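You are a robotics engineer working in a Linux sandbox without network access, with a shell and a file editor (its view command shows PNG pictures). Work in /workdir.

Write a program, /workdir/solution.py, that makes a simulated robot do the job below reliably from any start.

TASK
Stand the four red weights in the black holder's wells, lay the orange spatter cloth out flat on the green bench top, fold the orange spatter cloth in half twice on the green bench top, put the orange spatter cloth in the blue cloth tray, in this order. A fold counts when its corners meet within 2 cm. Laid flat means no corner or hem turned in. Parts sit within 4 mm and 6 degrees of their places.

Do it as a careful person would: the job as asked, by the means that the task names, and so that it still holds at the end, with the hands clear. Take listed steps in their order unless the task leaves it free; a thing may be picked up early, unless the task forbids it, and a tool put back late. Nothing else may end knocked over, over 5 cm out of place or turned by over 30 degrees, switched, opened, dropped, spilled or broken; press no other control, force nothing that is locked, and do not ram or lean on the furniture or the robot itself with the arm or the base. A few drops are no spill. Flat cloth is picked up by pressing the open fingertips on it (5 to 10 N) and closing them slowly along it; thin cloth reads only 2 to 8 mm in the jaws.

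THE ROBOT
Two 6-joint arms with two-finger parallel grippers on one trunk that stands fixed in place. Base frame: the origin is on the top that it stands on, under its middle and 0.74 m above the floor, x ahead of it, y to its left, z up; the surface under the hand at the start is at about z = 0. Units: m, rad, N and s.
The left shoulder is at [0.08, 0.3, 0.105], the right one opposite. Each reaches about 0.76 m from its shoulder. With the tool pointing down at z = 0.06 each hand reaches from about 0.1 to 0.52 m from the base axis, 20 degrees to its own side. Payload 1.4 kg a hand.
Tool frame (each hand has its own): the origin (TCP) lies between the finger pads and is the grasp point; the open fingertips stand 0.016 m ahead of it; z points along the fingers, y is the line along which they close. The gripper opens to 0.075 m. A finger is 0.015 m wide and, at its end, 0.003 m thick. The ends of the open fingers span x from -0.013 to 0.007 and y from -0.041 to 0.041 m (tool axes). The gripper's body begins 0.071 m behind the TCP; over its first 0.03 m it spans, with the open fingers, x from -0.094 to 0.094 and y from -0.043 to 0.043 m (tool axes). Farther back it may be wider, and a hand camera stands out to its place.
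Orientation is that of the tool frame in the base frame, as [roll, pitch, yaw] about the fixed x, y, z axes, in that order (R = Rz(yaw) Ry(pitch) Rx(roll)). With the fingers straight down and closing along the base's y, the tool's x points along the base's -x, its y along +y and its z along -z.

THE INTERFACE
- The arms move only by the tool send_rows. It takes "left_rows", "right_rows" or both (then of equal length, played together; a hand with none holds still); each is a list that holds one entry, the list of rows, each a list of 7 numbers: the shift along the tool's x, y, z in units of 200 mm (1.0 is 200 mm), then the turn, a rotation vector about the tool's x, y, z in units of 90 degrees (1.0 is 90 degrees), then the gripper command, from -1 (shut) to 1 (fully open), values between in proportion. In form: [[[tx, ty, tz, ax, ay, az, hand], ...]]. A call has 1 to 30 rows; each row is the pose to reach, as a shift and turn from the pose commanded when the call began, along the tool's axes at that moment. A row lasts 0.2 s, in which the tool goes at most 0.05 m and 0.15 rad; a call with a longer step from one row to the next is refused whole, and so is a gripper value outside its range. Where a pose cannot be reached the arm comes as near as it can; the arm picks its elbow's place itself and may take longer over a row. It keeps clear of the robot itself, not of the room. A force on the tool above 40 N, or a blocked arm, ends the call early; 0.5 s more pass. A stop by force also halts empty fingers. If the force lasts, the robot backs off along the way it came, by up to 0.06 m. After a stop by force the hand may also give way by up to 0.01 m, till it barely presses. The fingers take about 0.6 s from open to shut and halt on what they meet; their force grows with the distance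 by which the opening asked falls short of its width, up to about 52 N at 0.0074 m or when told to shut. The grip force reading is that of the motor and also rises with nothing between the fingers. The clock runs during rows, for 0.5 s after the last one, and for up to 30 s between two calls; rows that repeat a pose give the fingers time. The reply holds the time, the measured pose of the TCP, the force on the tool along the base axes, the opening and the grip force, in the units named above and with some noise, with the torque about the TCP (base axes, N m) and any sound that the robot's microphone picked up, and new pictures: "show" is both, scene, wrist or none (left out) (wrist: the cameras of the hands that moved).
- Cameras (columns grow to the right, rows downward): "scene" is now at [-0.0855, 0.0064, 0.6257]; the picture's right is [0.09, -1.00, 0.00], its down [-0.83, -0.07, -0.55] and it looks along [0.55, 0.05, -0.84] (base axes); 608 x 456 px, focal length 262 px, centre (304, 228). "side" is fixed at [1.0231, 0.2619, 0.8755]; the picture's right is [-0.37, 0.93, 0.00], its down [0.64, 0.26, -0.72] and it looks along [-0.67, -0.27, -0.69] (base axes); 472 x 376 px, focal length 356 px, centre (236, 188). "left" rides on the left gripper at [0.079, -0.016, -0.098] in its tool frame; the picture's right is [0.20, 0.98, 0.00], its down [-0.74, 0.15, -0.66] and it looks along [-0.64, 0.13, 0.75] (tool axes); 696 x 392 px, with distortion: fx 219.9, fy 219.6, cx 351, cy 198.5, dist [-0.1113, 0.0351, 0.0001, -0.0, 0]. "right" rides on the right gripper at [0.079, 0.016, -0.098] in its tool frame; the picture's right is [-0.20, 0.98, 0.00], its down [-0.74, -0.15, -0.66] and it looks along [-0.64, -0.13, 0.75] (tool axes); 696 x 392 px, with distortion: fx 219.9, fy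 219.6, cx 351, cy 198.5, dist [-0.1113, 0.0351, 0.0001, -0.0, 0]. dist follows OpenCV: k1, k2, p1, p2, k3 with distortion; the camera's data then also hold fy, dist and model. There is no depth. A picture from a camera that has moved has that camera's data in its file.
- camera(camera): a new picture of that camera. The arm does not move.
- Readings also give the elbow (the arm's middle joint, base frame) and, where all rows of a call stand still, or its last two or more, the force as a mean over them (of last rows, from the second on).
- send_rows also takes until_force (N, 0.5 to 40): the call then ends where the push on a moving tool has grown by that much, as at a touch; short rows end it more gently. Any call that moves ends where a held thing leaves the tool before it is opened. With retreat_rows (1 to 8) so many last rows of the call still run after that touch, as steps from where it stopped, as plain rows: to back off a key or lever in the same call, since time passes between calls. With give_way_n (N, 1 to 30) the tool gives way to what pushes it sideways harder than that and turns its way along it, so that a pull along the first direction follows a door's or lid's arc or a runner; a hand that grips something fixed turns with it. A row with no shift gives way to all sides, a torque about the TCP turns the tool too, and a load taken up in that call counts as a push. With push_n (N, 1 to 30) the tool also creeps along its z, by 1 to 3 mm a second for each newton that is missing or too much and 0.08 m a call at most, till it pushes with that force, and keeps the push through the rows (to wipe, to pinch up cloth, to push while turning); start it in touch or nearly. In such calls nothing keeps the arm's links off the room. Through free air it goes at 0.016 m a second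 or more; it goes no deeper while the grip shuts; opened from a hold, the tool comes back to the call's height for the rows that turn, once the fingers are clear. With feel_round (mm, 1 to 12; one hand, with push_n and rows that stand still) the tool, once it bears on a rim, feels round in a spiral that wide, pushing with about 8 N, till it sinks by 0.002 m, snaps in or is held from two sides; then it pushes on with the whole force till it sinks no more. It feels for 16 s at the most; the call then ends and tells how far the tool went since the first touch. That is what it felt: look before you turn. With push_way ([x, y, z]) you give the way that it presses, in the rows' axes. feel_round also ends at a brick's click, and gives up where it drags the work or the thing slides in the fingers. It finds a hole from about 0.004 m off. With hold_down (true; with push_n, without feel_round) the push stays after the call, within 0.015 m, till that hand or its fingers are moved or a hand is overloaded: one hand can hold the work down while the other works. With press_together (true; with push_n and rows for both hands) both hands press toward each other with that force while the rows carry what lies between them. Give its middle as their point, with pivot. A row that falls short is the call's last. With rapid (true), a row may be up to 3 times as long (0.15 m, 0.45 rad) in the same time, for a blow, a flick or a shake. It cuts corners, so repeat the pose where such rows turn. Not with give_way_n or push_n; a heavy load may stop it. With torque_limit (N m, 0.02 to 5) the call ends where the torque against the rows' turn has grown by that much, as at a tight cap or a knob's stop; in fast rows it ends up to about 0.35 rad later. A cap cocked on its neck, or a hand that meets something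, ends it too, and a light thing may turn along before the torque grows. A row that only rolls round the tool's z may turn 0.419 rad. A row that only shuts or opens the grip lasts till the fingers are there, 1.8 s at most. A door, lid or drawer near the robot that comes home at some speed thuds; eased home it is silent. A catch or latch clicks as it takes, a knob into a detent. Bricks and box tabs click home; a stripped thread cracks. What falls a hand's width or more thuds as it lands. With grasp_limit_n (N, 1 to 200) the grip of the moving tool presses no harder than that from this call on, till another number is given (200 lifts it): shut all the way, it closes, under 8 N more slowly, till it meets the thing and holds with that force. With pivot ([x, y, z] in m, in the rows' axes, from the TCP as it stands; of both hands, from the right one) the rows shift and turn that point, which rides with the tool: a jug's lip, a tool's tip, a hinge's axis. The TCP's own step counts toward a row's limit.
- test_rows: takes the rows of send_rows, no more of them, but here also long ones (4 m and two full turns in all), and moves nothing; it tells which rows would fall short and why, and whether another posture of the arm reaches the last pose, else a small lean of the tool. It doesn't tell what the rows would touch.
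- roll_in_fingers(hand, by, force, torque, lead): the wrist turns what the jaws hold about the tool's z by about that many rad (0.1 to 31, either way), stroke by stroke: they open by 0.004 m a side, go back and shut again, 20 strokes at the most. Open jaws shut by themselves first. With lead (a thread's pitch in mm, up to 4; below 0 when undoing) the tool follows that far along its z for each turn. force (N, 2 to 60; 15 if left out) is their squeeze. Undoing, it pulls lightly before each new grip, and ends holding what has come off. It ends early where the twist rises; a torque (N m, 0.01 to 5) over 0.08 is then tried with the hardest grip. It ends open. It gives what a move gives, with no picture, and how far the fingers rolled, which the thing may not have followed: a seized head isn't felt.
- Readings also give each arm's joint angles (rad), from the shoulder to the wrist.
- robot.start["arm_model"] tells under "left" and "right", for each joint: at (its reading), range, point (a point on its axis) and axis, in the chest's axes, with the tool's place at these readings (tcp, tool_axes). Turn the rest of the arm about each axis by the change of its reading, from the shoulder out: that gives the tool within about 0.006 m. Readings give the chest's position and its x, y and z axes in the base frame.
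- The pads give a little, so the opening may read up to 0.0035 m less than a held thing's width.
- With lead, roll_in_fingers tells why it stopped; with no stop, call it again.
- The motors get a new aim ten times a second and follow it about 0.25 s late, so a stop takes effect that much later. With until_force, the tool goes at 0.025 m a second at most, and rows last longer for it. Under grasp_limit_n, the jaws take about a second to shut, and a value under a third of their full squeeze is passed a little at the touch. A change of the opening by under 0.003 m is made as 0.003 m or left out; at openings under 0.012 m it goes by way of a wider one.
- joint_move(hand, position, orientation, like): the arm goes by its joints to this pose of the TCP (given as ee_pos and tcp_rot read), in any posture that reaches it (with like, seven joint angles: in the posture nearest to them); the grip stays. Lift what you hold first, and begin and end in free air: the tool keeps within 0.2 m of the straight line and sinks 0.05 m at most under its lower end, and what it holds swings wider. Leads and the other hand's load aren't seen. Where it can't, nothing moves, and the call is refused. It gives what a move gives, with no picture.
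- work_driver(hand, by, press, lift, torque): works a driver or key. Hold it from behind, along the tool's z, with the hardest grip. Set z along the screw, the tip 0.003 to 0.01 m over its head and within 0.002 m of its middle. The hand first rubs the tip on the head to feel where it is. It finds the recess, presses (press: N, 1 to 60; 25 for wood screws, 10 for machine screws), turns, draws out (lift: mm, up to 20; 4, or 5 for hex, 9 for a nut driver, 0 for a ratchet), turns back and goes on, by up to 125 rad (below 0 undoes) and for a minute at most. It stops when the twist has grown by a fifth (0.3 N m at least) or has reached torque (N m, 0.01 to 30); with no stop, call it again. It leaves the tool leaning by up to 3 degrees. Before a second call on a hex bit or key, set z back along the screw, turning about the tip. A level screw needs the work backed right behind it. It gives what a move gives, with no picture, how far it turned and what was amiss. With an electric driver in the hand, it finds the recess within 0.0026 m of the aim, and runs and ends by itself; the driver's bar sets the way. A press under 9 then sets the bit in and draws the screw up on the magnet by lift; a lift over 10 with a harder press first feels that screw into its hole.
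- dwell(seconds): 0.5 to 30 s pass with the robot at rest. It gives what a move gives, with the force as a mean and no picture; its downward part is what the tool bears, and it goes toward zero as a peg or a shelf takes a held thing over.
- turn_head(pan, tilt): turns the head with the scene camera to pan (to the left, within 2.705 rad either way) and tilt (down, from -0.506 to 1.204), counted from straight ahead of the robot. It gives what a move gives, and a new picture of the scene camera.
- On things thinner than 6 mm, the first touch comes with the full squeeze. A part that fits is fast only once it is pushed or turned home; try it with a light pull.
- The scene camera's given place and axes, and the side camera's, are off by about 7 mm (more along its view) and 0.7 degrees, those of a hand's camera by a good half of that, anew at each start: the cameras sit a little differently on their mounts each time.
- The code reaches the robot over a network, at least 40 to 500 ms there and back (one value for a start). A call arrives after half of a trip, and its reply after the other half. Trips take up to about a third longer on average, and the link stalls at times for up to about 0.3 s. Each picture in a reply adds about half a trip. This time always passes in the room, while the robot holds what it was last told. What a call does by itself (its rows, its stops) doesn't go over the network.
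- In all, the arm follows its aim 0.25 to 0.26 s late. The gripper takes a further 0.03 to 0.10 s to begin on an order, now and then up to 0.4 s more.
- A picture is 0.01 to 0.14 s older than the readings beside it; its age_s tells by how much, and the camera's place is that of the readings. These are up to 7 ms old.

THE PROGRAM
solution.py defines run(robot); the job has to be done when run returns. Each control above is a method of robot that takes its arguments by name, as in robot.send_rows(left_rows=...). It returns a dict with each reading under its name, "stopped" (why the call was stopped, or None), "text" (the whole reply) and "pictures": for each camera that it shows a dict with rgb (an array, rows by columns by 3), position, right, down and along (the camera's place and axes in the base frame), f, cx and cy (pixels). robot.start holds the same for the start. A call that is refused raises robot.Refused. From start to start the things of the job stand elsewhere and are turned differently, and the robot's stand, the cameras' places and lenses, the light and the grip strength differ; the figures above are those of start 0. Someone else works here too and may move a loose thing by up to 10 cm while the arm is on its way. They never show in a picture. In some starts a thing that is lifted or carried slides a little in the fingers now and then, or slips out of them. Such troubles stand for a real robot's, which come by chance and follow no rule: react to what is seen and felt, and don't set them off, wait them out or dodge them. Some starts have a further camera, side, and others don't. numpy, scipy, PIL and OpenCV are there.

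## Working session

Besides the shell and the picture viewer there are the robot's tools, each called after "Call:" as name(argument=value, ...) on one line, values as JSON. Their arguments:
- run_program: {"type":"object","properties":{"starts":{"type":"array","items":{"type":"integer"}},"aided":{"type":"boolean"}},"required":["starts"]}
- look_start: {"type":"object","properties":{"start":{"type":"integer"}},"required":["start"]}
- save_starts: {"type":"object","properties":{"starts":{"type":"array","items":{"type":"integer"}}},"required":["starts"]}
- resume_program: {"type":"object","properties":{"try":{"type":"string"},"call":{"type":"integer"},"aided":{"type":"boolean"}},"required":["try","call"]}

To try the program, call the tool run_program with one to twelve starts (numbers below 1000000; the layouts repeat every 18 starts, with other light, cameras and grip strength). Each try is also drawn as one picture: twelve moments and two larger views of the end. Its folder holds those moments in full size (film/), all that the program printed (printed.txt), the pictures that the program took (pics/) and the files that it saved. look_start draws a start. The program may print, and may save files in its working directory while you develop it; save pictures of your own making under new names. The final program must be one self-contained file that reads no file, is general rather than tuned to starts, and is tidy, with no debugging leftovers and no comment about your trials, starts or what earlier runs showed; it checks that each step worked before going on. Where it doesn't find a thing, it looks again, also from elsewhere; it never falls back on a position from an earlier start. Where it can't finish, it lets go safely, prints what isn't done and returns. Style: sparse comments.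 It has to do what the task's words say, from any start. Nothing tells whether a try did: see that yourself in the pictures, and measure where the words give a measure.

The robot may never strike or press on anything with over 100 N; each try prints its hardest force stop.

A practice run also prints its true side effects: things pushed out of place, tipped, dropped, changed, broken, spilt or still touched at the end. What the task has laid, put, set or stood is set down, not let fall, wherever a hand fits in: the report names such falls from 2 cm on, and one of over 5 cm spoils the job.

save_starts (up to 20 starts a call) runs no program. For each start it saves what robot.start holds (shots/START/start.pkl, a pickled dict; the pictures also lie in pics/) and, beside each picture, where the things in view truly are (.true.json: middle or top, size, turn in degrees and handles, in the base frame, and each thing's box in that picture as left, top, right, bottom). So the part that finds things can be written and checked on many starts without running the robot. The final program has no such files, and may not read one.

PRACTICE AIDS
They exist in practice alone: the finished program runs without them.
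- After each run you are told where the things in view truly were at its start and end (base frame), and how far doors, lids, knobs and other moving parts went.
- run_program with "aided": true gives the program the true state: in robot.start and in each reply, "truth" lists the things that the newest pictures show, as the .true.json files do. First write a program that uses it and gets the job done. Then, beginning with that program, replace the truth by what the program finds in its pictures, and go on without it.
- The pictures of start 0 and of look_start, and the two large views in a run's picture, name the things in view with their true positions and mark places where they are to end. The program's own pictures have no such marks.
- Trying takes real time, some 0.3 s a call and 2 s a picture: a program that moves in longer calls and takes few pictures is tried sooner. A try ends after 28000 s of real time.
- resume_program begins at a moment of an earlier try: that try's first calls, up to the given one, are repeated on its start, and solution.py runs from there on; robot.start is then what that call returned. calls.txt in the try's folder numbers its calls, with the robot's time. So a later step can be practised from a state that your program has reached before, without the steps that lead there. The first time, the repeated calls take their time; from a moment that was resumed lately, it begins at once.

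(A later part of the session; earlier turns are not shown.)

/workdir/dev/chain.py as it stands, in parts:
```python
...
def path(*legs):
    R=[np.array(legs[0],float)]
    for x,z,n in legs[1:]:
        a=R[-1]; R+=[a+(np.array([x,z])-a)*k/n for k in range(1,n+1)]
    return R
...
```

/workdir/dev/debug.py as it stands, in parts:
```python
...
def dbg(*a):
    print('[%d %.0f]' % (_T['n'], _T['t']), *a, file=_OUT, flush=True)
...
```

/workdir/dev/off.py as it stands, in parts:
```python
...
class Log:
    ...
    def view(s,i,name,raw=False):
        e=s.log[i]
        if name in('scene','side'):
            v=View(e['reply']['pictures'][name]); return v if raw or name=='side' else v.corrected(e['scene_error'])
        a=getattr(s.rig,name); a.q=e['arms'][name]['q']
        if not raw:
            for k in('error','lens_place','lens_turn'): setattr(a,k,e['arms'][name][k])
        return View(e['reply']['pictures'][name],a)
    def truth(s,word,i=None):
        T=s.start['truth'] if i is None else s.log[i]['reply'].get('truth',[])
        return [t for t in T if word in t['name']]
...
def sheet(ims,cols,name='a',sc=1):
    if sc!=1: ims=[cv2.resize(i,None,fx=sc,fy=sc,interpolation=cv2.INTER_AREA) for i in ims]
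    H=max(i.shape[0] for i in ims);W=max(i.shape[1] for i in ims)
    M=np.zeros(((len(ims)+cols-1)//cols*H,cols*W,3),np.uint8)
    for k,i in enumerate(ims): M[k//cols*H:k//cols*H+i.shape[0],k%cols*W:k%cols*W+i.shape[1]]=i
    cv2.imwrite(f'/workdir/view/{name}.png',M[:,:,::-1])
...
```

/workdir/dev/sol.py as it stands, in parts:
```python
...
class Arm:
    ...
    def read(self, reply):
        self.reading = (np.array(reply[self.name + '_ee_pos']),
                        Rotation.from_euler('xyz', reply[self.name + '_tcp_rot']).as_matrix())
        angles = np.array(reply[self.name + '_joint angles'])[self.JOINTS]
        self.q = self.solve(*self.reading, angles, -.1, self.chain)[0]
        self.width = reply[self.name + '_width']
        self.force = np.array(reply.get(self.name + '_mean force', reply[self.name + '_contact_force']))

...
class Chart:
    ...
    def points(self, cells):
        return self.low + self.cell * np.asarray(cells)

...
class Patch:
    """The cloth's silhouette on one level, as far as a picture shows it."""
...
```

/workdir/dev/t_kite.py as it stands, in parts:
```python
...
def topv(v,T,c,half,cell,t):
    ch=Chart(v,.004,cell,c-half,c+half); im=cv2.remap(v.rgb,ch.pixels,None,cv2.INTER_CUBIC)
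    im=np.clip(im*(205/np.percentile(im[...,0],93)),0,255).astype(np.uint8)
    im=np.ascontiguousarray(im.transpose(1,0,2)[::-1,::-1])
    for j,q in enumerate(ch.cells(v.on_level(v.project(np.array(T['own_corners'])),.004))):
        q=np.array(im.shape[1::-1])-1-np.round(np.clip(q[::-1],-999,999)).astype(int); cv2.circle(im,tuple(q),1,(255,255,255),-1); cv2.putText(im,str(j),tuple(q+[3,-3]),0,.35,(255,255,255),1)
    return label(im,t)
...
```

View /workdir/view/a.png

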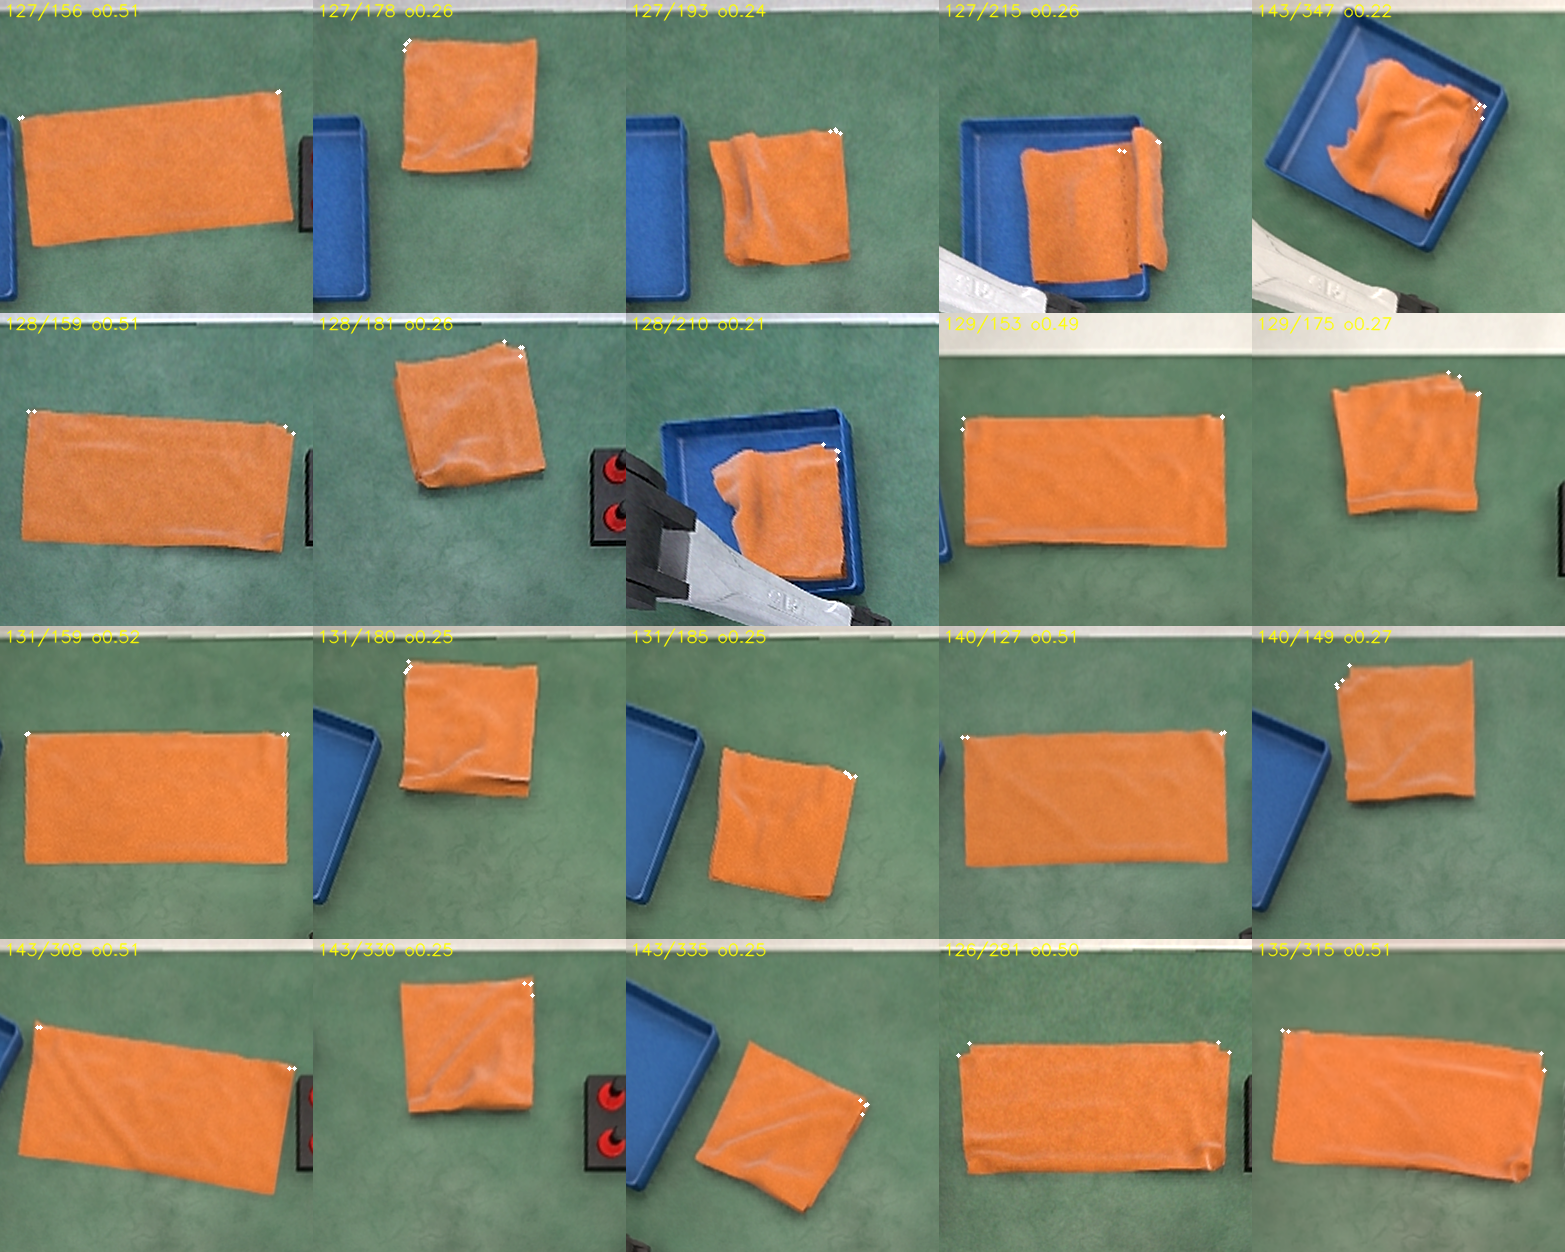

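```bash
cd /workdir/dev; for f in e_c4 e_c5 e_c6 e_c7 e_c8 e_c9 e_c10 e_c11 e_c12; do echo "=== $f $(stat -c %y $f.py | cut -c1-16) $(wc -l < $f.py)"; grep -E "^def |^    def " $f.py | tr '\n' ';' | cut -c1-400; echo; done; ls ../runs | cut -c1-3 | uniq -c | tr '\n' ' '
```

```text
=== e_c4 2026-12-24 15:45 17
def run(robot):;    def both(x, z, n=4): return {a: blend(h, a, np.array([x, mid + a.side * span / 2, z]), -a.side * np.pi / 2, n) for a in rig.arms};

=== e_c5 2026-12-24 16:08 24
def run(robot):;    def both(x, z, n=4, body=-.7): return {a: blend(h, a, np.array([x, mid + a.side * span / 2, z]), -a.side * (np.pi / 2 - body), n) for a in rig.arms};    def to(back, z, k=3): return {a: blend(h, a, at(tips[a] + D * inw[a] + back * n + a.side * .006 * e, z), bearing(inw[a]), k) for a in rig.arms};

=== e_c6 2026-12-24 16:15 21
def sideways(a, p, lean):;def run(robot):;    def to(x, z, lean=0., pace=.03, rest=1):;

=== e_c7 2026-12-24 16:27 15
def run(robot):;    def test(goals, press, jaw=.04):;

=== e_c8 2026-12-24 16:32 20
def run(robot):;    def C():;

=== e_c9 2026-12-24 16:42 31
def run(robot):;    def test(poses):;    def show(t, *k):;

=== e_c10 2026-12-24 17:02 23
def run(robot):;

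=== e_c11 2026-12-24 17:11 27
def run(robot):;

=== e_c12 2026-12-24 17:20 23
def run(robot):;

      1 002       1 003       1 004       4 005       8 006       4 007       4 008       4 009       4 010       1 011       1 012       1 013       1 014       1 015       1 016       1 017       1 018       1 019       1 020       1 021       1 022       1 023       1 024       1 025       1 026       1 027       1 028       1 029       1 030       6 031      12 032       1 033       1 034       1 035       1 036      12 037       1 038       1 039      12 040 
```

```bash
cd /workdir/dev; cat t_seq.py; cd ../runs; grep -E "REACH|> take_apex|> take_far|PINCH|RECOVER|SHORT" 040_start137/dbg.txt | sed -n 1,24p | cut -c1-200; echo; grep -E "REACH|> take_apex|> take_far|PINCH|RECOVER|SHORT" 040_start140/dbg.txt | sed -n 12,34p | cut -c1-200
```

```text
"""scene pictures in order: t_seq.py DIR:lo:hi[:tagprefix] ..."""
from off import *
def seq(d,lo,hi,pre='',box=(124,50,484,380),k=.72,cams=('scene',)):
    L=Log('/workdir/runs/'+d); row=[]
    for i,e in enumerate(L.log):
        if not lo<=e['n']<=hi or pre and not any(p in e.get('tag','') for p in pre.split(',')): continue
        for cam in cams:
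            if cam not in e['reply'].get('pictures',{}): continue
            v=L.view(i,cam); T=[t for t in e['reply'].get('truth',[]) if 'spatter' in t['name']]
            im=v.rgb.copy(); im=np.clip(im*(120/max(np.median(im[...,1]),60)),0,255).astype(np.uint8)
            P=v.project(np.array(T[0]['own_corners'])) if T else np.zeros((0,2)); b=box
            if cam in('left','right'): im=im[::-1,::-1].copy(); P=np.array(im.shape[1::-1])-1-P; b=(170,60,530,390)
            im=cv2.resize(im[b[1]:b[3],b[0]:b[2]],None,fx=k,fy=k,interpolation=cv2.INTER_AREA)
            for j,p in enumerate(P):
                if np.abs(p).max()<3000:
                    q=((p-b[:2]+.5)*k).astype(int); cv2.circle(im,tuple(q),1,(255,255,255),-1); cv2.putText(im,str(j),tuple(q+[3,-3]),0,.4,(255,255,255),1)
            row.append(label(im,'%s %s'%(d.split('start')[1],e.get('tag',e['n']))))
    return row
if __name__=='__main__':
    ims=[]
    for a in sys.argv[1:]:
        a=a.split(':'); ims+=seq(a[0],int(a[1]),int(a[2]),*a[3:4],cams=a[4].split(',') if len(a)>4 else ('scene',))
    print(len(ims)); sheet(ims[:28],7)
[51 157] RECOVER stopped in row 6 (right hand): the held thing left the tool; the commanded pose is now the measured one
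[69 210]    PINCH left [0.1917 0.0834] facing None head -2.45 z [ 0.  0. -1.] [0.256 0.222 0.042 0.224]
[74 222] > take_far_end [left] 
[76 229] SHORT left goal [ 0.334 -0.14   0.52 ] is [ 0.3423 -0.148   0.5081]
[80 247]    PINCH right [ 0.3973 -0.0503] facing None head 1.25 z [ 0.  0. -1.] [0.036 0.11  0.463 0.152]
[92 273] SHORT right goal [ 0.314 -0.372  0.34 ] is [ 0.3171 -0.3582  0.3339]
[93 273] > take_apex [0.5377] 
[102 311] REACH right row 7 (row 7: the arm would meet the other arm; short by 0.038 m and 0.122 rad)
[102 311] RECOVER right hand out of reach, approached as far as the arm can
[103 312] REACH right row 1 (row 1: the arm would meet the other arm; short by 0.013 m and 0.017 rad)
[104 314] REACH right row 1 (row 1: the arm would meet the other arm; short by 0.014 m and 0.017 rad)
[105 315] REACH right row 1 (row 1: the arm would meet the other arm; short by 0.007 m and 0.017 rad)
[106 317] SHORT right goal [0.2503 0.1031 0.1308] is [0.2782 0.1091 0.1325]
[108 326] SHORT right goal [ 0.0937 -0.5781  0.14  ] is [ 0.1122 -0.5819  0.1563]
[111 334]    PINCH right [ 0.2658 -0.0962] facing None head 0.71 z [ 0.  0. -1.] [0.15  0.03  0.334 0.05 ]
[124 368] SHORT right goal [ 0.614  -0.2526  0.035 ] is [ 0.6077 -0.2498  0.0213]
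[129 384] SHORT left goal [0.5797 0.0891 0.1118] is [0.5837 0.0898 0.1278]
[129 384] SHORT right goal [ 0.5812 -0.2537  0.1119] is [ 0.589  -0.2524  0.1262]
[131 390] RECOVER out of reach
[133 393] RECOVER out of reach
[136 403]    PINCH left [0.334  0.0585] facing None head -0.47 z [ 0.  0. -1.] [0.357 0.4   0.227 0.038]
[136 403]    PINCH right [ 0.2695 -0.2681] facing None head -1.49 z [ 0.  0. -1.] [0.035 0.277 0.467 0.369]
[157 462] RECOVER out of reach
[159 465] RECOVER out of reach

[152 398] SHORT left goal [ 0.5119 -0.0344  0.0172] is [ 0.5225 -0.0437  0.0265]
[153 399] SHORT left goal [ 0.5119 -0.0344  0.0172] is [ 0.5224 -0.0436  0.0238]
[156 404] > take_far_end [left] 
[164 435] REACH right row 25 (row 25: the arm would meet the other arm; short by 0.021 m and 0.035 rad)
[164 435] RECOVER right hand out of reach, approached as far as the arm can
[165 436] REACH right row 1 (row 1: the arm would meet the other arm; short by 0.013 m and 0.017 rad)
[166 437] REACH right row 1 (row 1: the arm would meet the other arm; short by 0.006 m and 0.017 rad)
[167 438] REACH right row 1 (row 1: the arm would meet the other arm; short by 0.005 m and 0.017 rad)
[169 446] SHORT right goal [ 0.0937 -0.5779  0.14  ] is [ 0.0823 -0.5687  0.1381]
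[174 463]    PINCH right [ 0.4153 -0.0227] facing 1 head -1.06 z [ 0.  0. -1.] [0.094 0.096 0.074 0.061]
[186 487] > take_far_end [right] 
[192 506]    PINCH left [ 0.5135 -0.142 ] facing -1 head -1.02 z [ 0.3352 -0.5501 -0.7648] [0.06  0.302 0.308 0.037]
[193 510] SHORT left goal [ 0.5109 -0.1378  0.0167] is [ 0.5156 -0.1461  0.0316]
[194 512] SHORT left goal [ 0.5056 -0.1287  0.0167] is [ 0.5097 -0.1385  0.0311]
[195 513] SHORT left goal [ 0.5056 -0.1287  0.0167] is [ 0.5094 -0.1384  0.0277]
[203 527] SHORT left goal [0.36   0.1347 0.34  ] is [0.3624 0.1156 0.3422]
[206 533] > take_far_end [left] 
[211 551]    PINCH right [0.4204 0.0127] facing 1 head 1.43 z [ 0.0286  0.1966 -0.9801] [0.411 0.079 0.039 0.266]
[224 573] > take_apex [0.4832] 
[232 604] REACH right row 24 (row 24: the arm would meet the other arm; short by 0.005 m and 0.017 rad)
[232 604] RECOVER right hand out of reach, approached as far as the arm can
[233 605] REACH right row 1 (row 1: the arm would meet the other arm; short by 0.01 m and 0.017 rad)
[234 606] REACH right row 1 (row 1: the arm would meet the other arm; short by 0.013 m and 0.017 rad)
```

```bash
cd /workdir/dev; cat > t_ap3.py <<'E'
from off import *
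from t_kite import topv
import re
def apex_states(pat):
    for d in sorted(glob.glob('/workdir/runs/'+pat)):
        lines=open(d+'/dbg.txt').read().split('\n'); out=[]; cur=None
        for l in lines:
            m=re.match(r'\[(\d+) \d+\]\s+(.*)',l)
            if not m: continue
            n,s=int(m.group(1)),m.group(2)
            if s.startswith('> take_apex'): cur=dict(n=None,res='',pin=[]); out.append(cur)
            elif cur is None: continue
            elif s.startswith('true take_apex') and cur['n'] is None: cur['n']=n
            elif s.startswith('PINCH'): cur['pin'].append((n,s))
            elif s.startswith('held') and 'w' not in cur and cur['pin']: cur['w']=s
            elif s.startswith('true stretch'): cur['st']=n; cur['C']=np.array(eval(s[s.index('[['):s.index(']]')+2]))
            elif s.startswith('hem'): cur['res']=s; cur=None
            elif s.startswith('SHEET'): cur=None
        if out:
            L=Log(d); ix={e['n']:i for i,e in enumerate(L.log)}
            for c in out:
                if c['n']: yield d,L,ix,c
if __name__=='__main__':
    ims=[]
    for d,L,ix,c in apex_states(sys.argv[1]):
        i=ix[c['n']]; T=L.truth('spatter',i)[0]; up=(c['C'][:,2]>.3).sum() if 'C' in c else -1
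        print(d[-3:],c['n'],'up',up,c.get('w'),c['pin'][-1][1].split(']')[-2][-24:] if c['pin'] else '',np.round(c['C'][:,2],2) if 'C' in c else '')
        v=L.view(i,'scene'); y=np.median(Patch(v).points[:,1])
        ims.append(topv(v,T,np.array([.36,y]),np.array([.22,.3]),.0023,'%s/%d up%d'%(d[-3:],c['n'],up)))
    sheet(ims[:36],6)
E
python3 t_ap3.py '040*'
```

```text
126 195 up 2 held [('right', 0.0024)] [0.273 0.03  0.335 0.117 [0.04 0.39 0.41 0.18]
126 372 up 3 held [('right', 0.0036)] [0.239 0.021 0.339 0.028 [0.05 0.4  0.42 0.39]
127 90 up 2 held [('right', 0.0021)] [0.273 0.08  0.207 0.032 [0.36 0.13 0.06 0.39]
127 345 up 2 held [('right', 0.0018)] [0.181 0.028 0.322 0.024 [0.   0.39 0.42 0.06]
128 95 up 2 held [('right', 0.0022)] [0.206 0.027 0.351 0.021 [0.04 0.4  0.4  0.09]
128 340 up 2 held [('right', 0.0022)] [0.186 0.025 0.357 0.039 [0.05 0.41 0.37 0.1 ]
129 85 up 2 held [('right', 0.0019)] [0.229 0.019 0.335 0.035 [0.03 0.4  0.42 0.1 ]
129 208 up -1 None  
129 330 up 3 held [('right', 0.0029)] [0.164 0.028 0.372 0.041 [0.07 0.39 0.42 0.41]
131 87 up 2 held [('right', 0.0023)] [0.234 0.02  0.296 0.091 [0.05 0.41 0.32 0.15]
131 235 up 2 held [('right', 0.0026)] [0.197 0.021 0.348 0.029 [0.04 0.41 0.41 0.12]
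131 290 up 3 held [('right', 0.0032)] [0.243 0.01  0.289 0.018 [0.05 0.42 0.42 0.41]
132 96 up 2 held [('left', 0.0024)] [0.318 0.032 0.207 0.04  [0.38 0.43 0.04 0.11]
132 266 up 2 held [('left', 0.0024)] [0.096 0.257 0.04  0.353 [0.06 0.05 0.43 0.37]
135 165 up 2 held [('right', 0.0023)] [0.201 0.033 0.273 0.106 [0.08 0.4  0.41 0.26]
135 227 up 2 held [('right', 0.0026)] [0.255 0.151 0.297 0.033 [0.04 0.13 0.4  0.4 ]
137 100 up 2 held [('right', 0.0026)] [0.15  0.03  0.334 0.05  [0.06 0.4  0.42 0.11]
137 222 up 2 held [('right', 0.0022)] [0.029 0.238 0.02  0.304 [0.12 0.02 0.41 0.39]
137 282 up 2 held [('right', 0.0022)] [0.018 0.338 0.02  0.241 [0.41 0.4  0.05 0.03]
139 205 up 3 held [('right', 0.0028)] [0.315 0.023 0.323 0.025 [0.05 0.4  0.42 0.39]
139 270 up 3 held [('right', 0.0028)] [0.328 0.012 0.233 0.037 [0.43 0.42 0.06 0.38]
140 85 up 2 held [('right', 0.0023)] [0.247 0.019 0.362 0.084 [0.04 0.4  0.41 0.08]
140 231 up 2 held [('right', 0.0018)] [0.24  0.155 0.321 0.028 [0.4  0.14 0.03 0.42]
140 285 up 2 held [('right', 0.0023)] [0.019 0.238 0.051 0.327 [0.4  0.02 0.07 0.41]
143 128 up 3 held [('right', 0.0031)] [0.203 0.015 0.314 0.024 [0.05 0.42 0.41 0.4 ]
143 187 up 3 held [('right', 0.0031)] [0.332 0.035 0.23  0.025 [0.41 0.39 0.04 0.4 ]
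143 267 up 2 held [('right', 0.0018)] [0.33  0.106 0.347 0.015 [0.02 0.09 0.41 0.42]
```

View /workdir/view/a.png

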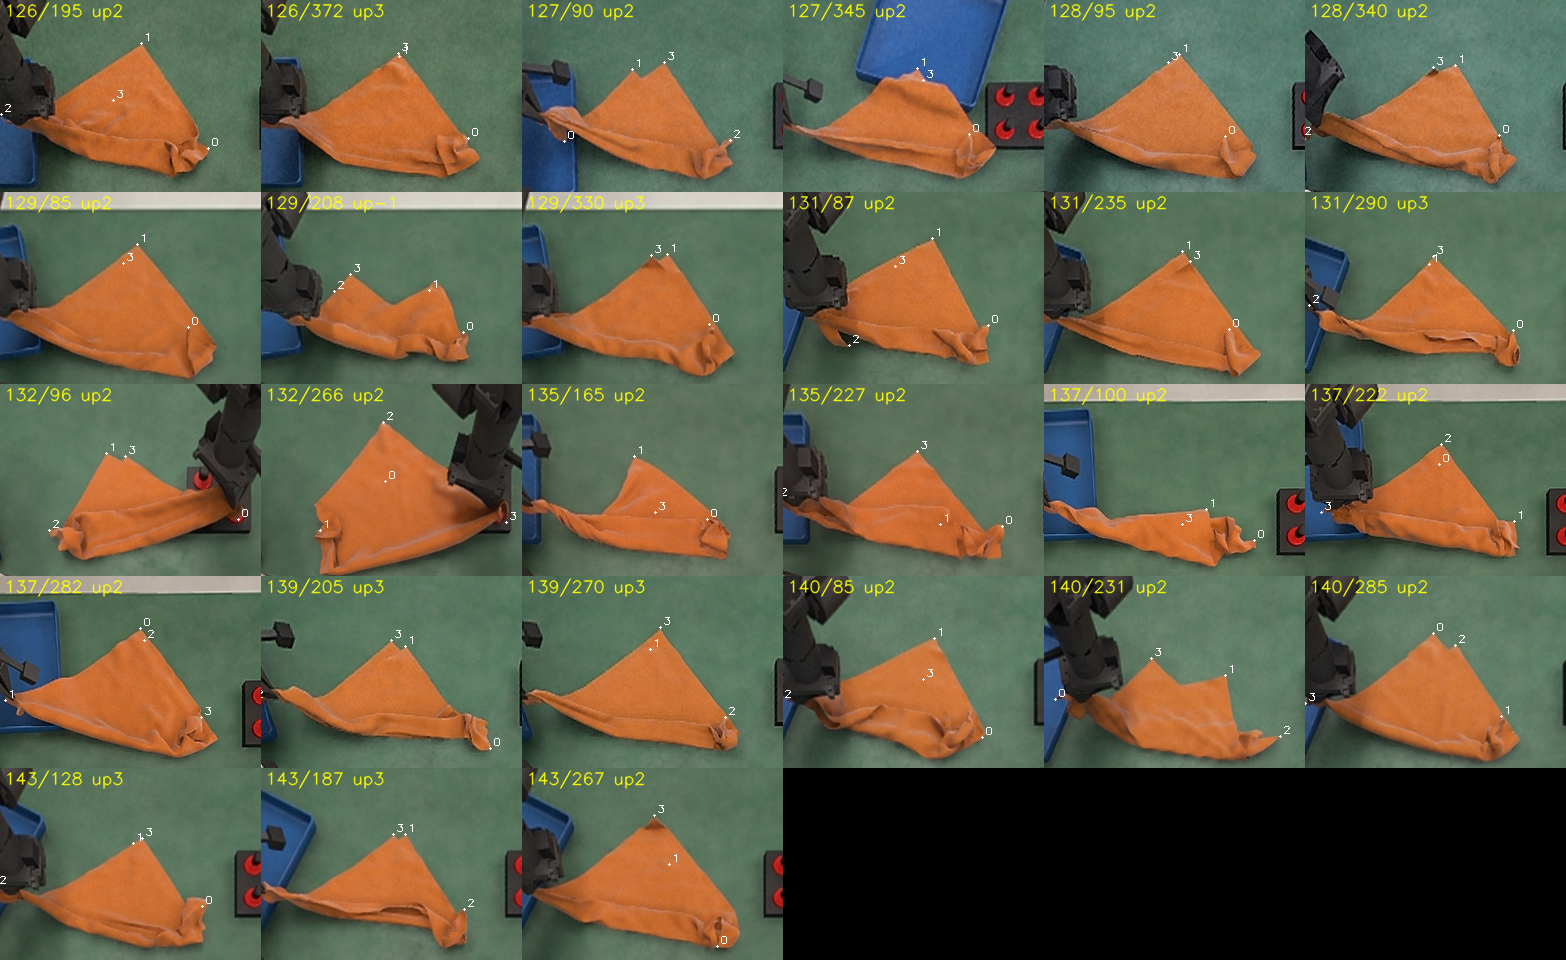

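```bash
cd /workdir/dev; python3 - <<'E'
from off import *
import re
for d in ['040_start127','040_start128','040_start143']+[os.path.basename(x) for x in glob.glob('../runs/03[456]*')]:
    txt=open('../runs/'+d+'/dbg.txt').read()
    if '> stow' not in txt: continue
    L=Log('../runs/'+d); E={e['n']:e for e in L.log}
    for m in re.finditer(r'\[(\d+) \d+\] > stow',txt):
        n=int(m.group(1)); print(d,n,[ '%s%s w%.1f z%.0f'%(E[k]['name'][:4],E[k]['kw'].get('grasp_limit_n',''),1000*E[k]['reply']['left_width'],1000*E[k]['reply']['left_ee_pos'][2]) for k in range(n+1,n+11) if k in E and 'left_width' in E[k]['reply']])
        print('    ',[l[:170] for l in txt[m.start():].split('\n')[:14] if 'PINCH' in l or 'true' in l or 'DRIFT' in l])
E
python3 t_seq.py 040_start127:183:215::scene,left 040_start128:186:210::scene,left 040_start143:335:347::scene,left
```

```text
040_start127 183 ['send w74.6 z76', 'send w74.6 z20', 'send w74.6 z19', 'send40.0 w4.7 z19', 'send45.0 w4.7 z19', 'send200.0 w74.6 z20', 'send w74.9 z38', 'send w74.9 z100', 'send w74.9 z139']
     ['[184 482]    DRIFT [-0.0009 -0.002 ] cloth only [-0.0039 -0.002 ] hand [0.2888 0.0872 0.0762]', '[184 482]    PINCH left [0.2896 0.0906] facing -1 head 0.12 z [ 0.  0. -1.] [0.173 0.173 0.176 0.166]']
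040_start127 193 ['send w74.9 z73', 'send w74.9 z20', 'send w74.9 z19', 'send40.0 w4.7 z19', 'send45.0 w4.7 z19', 'send200.0 w74.6 z20', 'send w74.9 z39', 'send w74.9 z98', 'send w74.9 z140']
     ['[194 504]    DRIFT [-0.0006 -0.0019] cloth only [-0.0022 -0.0014] hand [0.2872 0.1089 0.0731]', '[194 504]    PINCH left [0.2884 0.1109] facing -1 head 0.08 z [ 0.  0. -1.] [0.175 0.174 0.178 0.166]']
040_start127 203 ['send w74.9 z76', 'send w74.9 z19', 'send w74.9 z19', 'send40.0 w10.9 z19', 'send45.0 w10.9 z19', 'send w10.7 z39', 'send w10.4 z23', 'send w74.9 z80']
     ['[204 526]    DRIFT [-0.0028 -0.0016] cloth only [-0.0039 -0.0028] hand [0.2851 0.1235 0.0762]', '[204 526]    PINCH left [0.2884 0.1253] facing -1 head 0.05 z [ 0.  0. -1.] [0.169 0.169 0.171 0.161]', '[210 535]    true pinched [[0.394, 0.016, 0.001], [0.392, 0.015, 0.002], [0.388, 0.009, 0.003], [0.393, 0.023, 0.007]] 0.19']
040_start128 186 ['send w74.8 z75', 'send w74.8 z19', 'send w74.6 z19', 'send w74.6 z18', 'send40.0 w11.4 z18', 'send45.0 w4.6 z18', 'send200.0 w73.9 z18', 'send w75.0 z40', 'send w75.0 z98', 'send w75.0 z140']
     ['[187 549]    DRIFT [-0.0065 -0.0085] cloth only [-0.0038 -0.0022] hand [0.3264 0.2452 0.0741]', '[187 549]    PINCH left [0.3324 0.2561] facing 1 head 0.11 z [ 0.  0. -1.] [0.165 0.167 0.179 0.175]']
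040_start128 197 ['send w75.0 z76', 'send w75.0 z19', 'send w75.0 z19', 'send w75.0 z18', 'send40.0 w10.6 z19', 'send45.0 w10.6 z19', 'send w5.5 z40', 'send w5.5 z28']
     ['[198 574]    DRIFT [-0.0072 -0.0081] cloth only [-0.0079 -0.0032] hand [0.3212 0.2608 0.075 ]', '[198 574]    PINCH left [0.3283 0.2732] facing 1 head 0.12 z [ 0.  0. -1.] [0.164 0.166 0.179 0.176]', '[205 587]    true pinched [[0.439, 0.187, 0.001], [0.415, 0.163, 0.001], [0.426, 0.159, 0.002], [0.429, 0.163, 0.001]] 0.2']
040_start143 335 ['send w75.1 z76', 'send w75.1 z19', 'send w75.1 z18', 'send40.0 w6.7 z18', 'send45.0 w6.7 z18', 'send w6.7 z37', 'send w6.7 z24', 'send w74.7 z77']
     ['[336 846]    DRIFT [-0.0086 -0.0056] cloth only [-0.008  -0.0022] hand [0.3226 0.1363 0.0762]', '[336 846]    PINCH left [0.3322 0.1443] facing 1 head -0.47 z [ 0.  0. -1.] [0.183 0.173 0.18  0.175]', '[342 854]    true pinched [[0.361, -0.011, 0.001], [0.366, 0.0, 0.01], [0.357, -0.001, 0.024], [0.345, -0.005, 0.001]] 0.19']
036_start4 186 ['send w74.9 z69', 'send w75.0 z20', 'send w75.0 z19', 'send40.0 w12.8 z19', 'send45.0 w12.8 z19', 'send w11.0 z39', 'send w10.6 z28', 'send w75.0 z79']
     ['[187 470]    DRIFT [ 0.0029 -0.0056] cloth only [ 0.0005 -0.0098] hand [0.4345 0.083  0.071 ]', '[187 470]    PINCH left [0.4341 0.089 ] facing -1 head -0.05 z [ 0.  0. -1.] [0.119 0.109 0.117 0.112]', '[193 480]    true pinched [[0.538, 0.134, 0.01], [0.522, 0.137, 0.006], [0.53, 0.145, 0.001], [0.532, 0.129, 0.003]] 0.22']
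21
```

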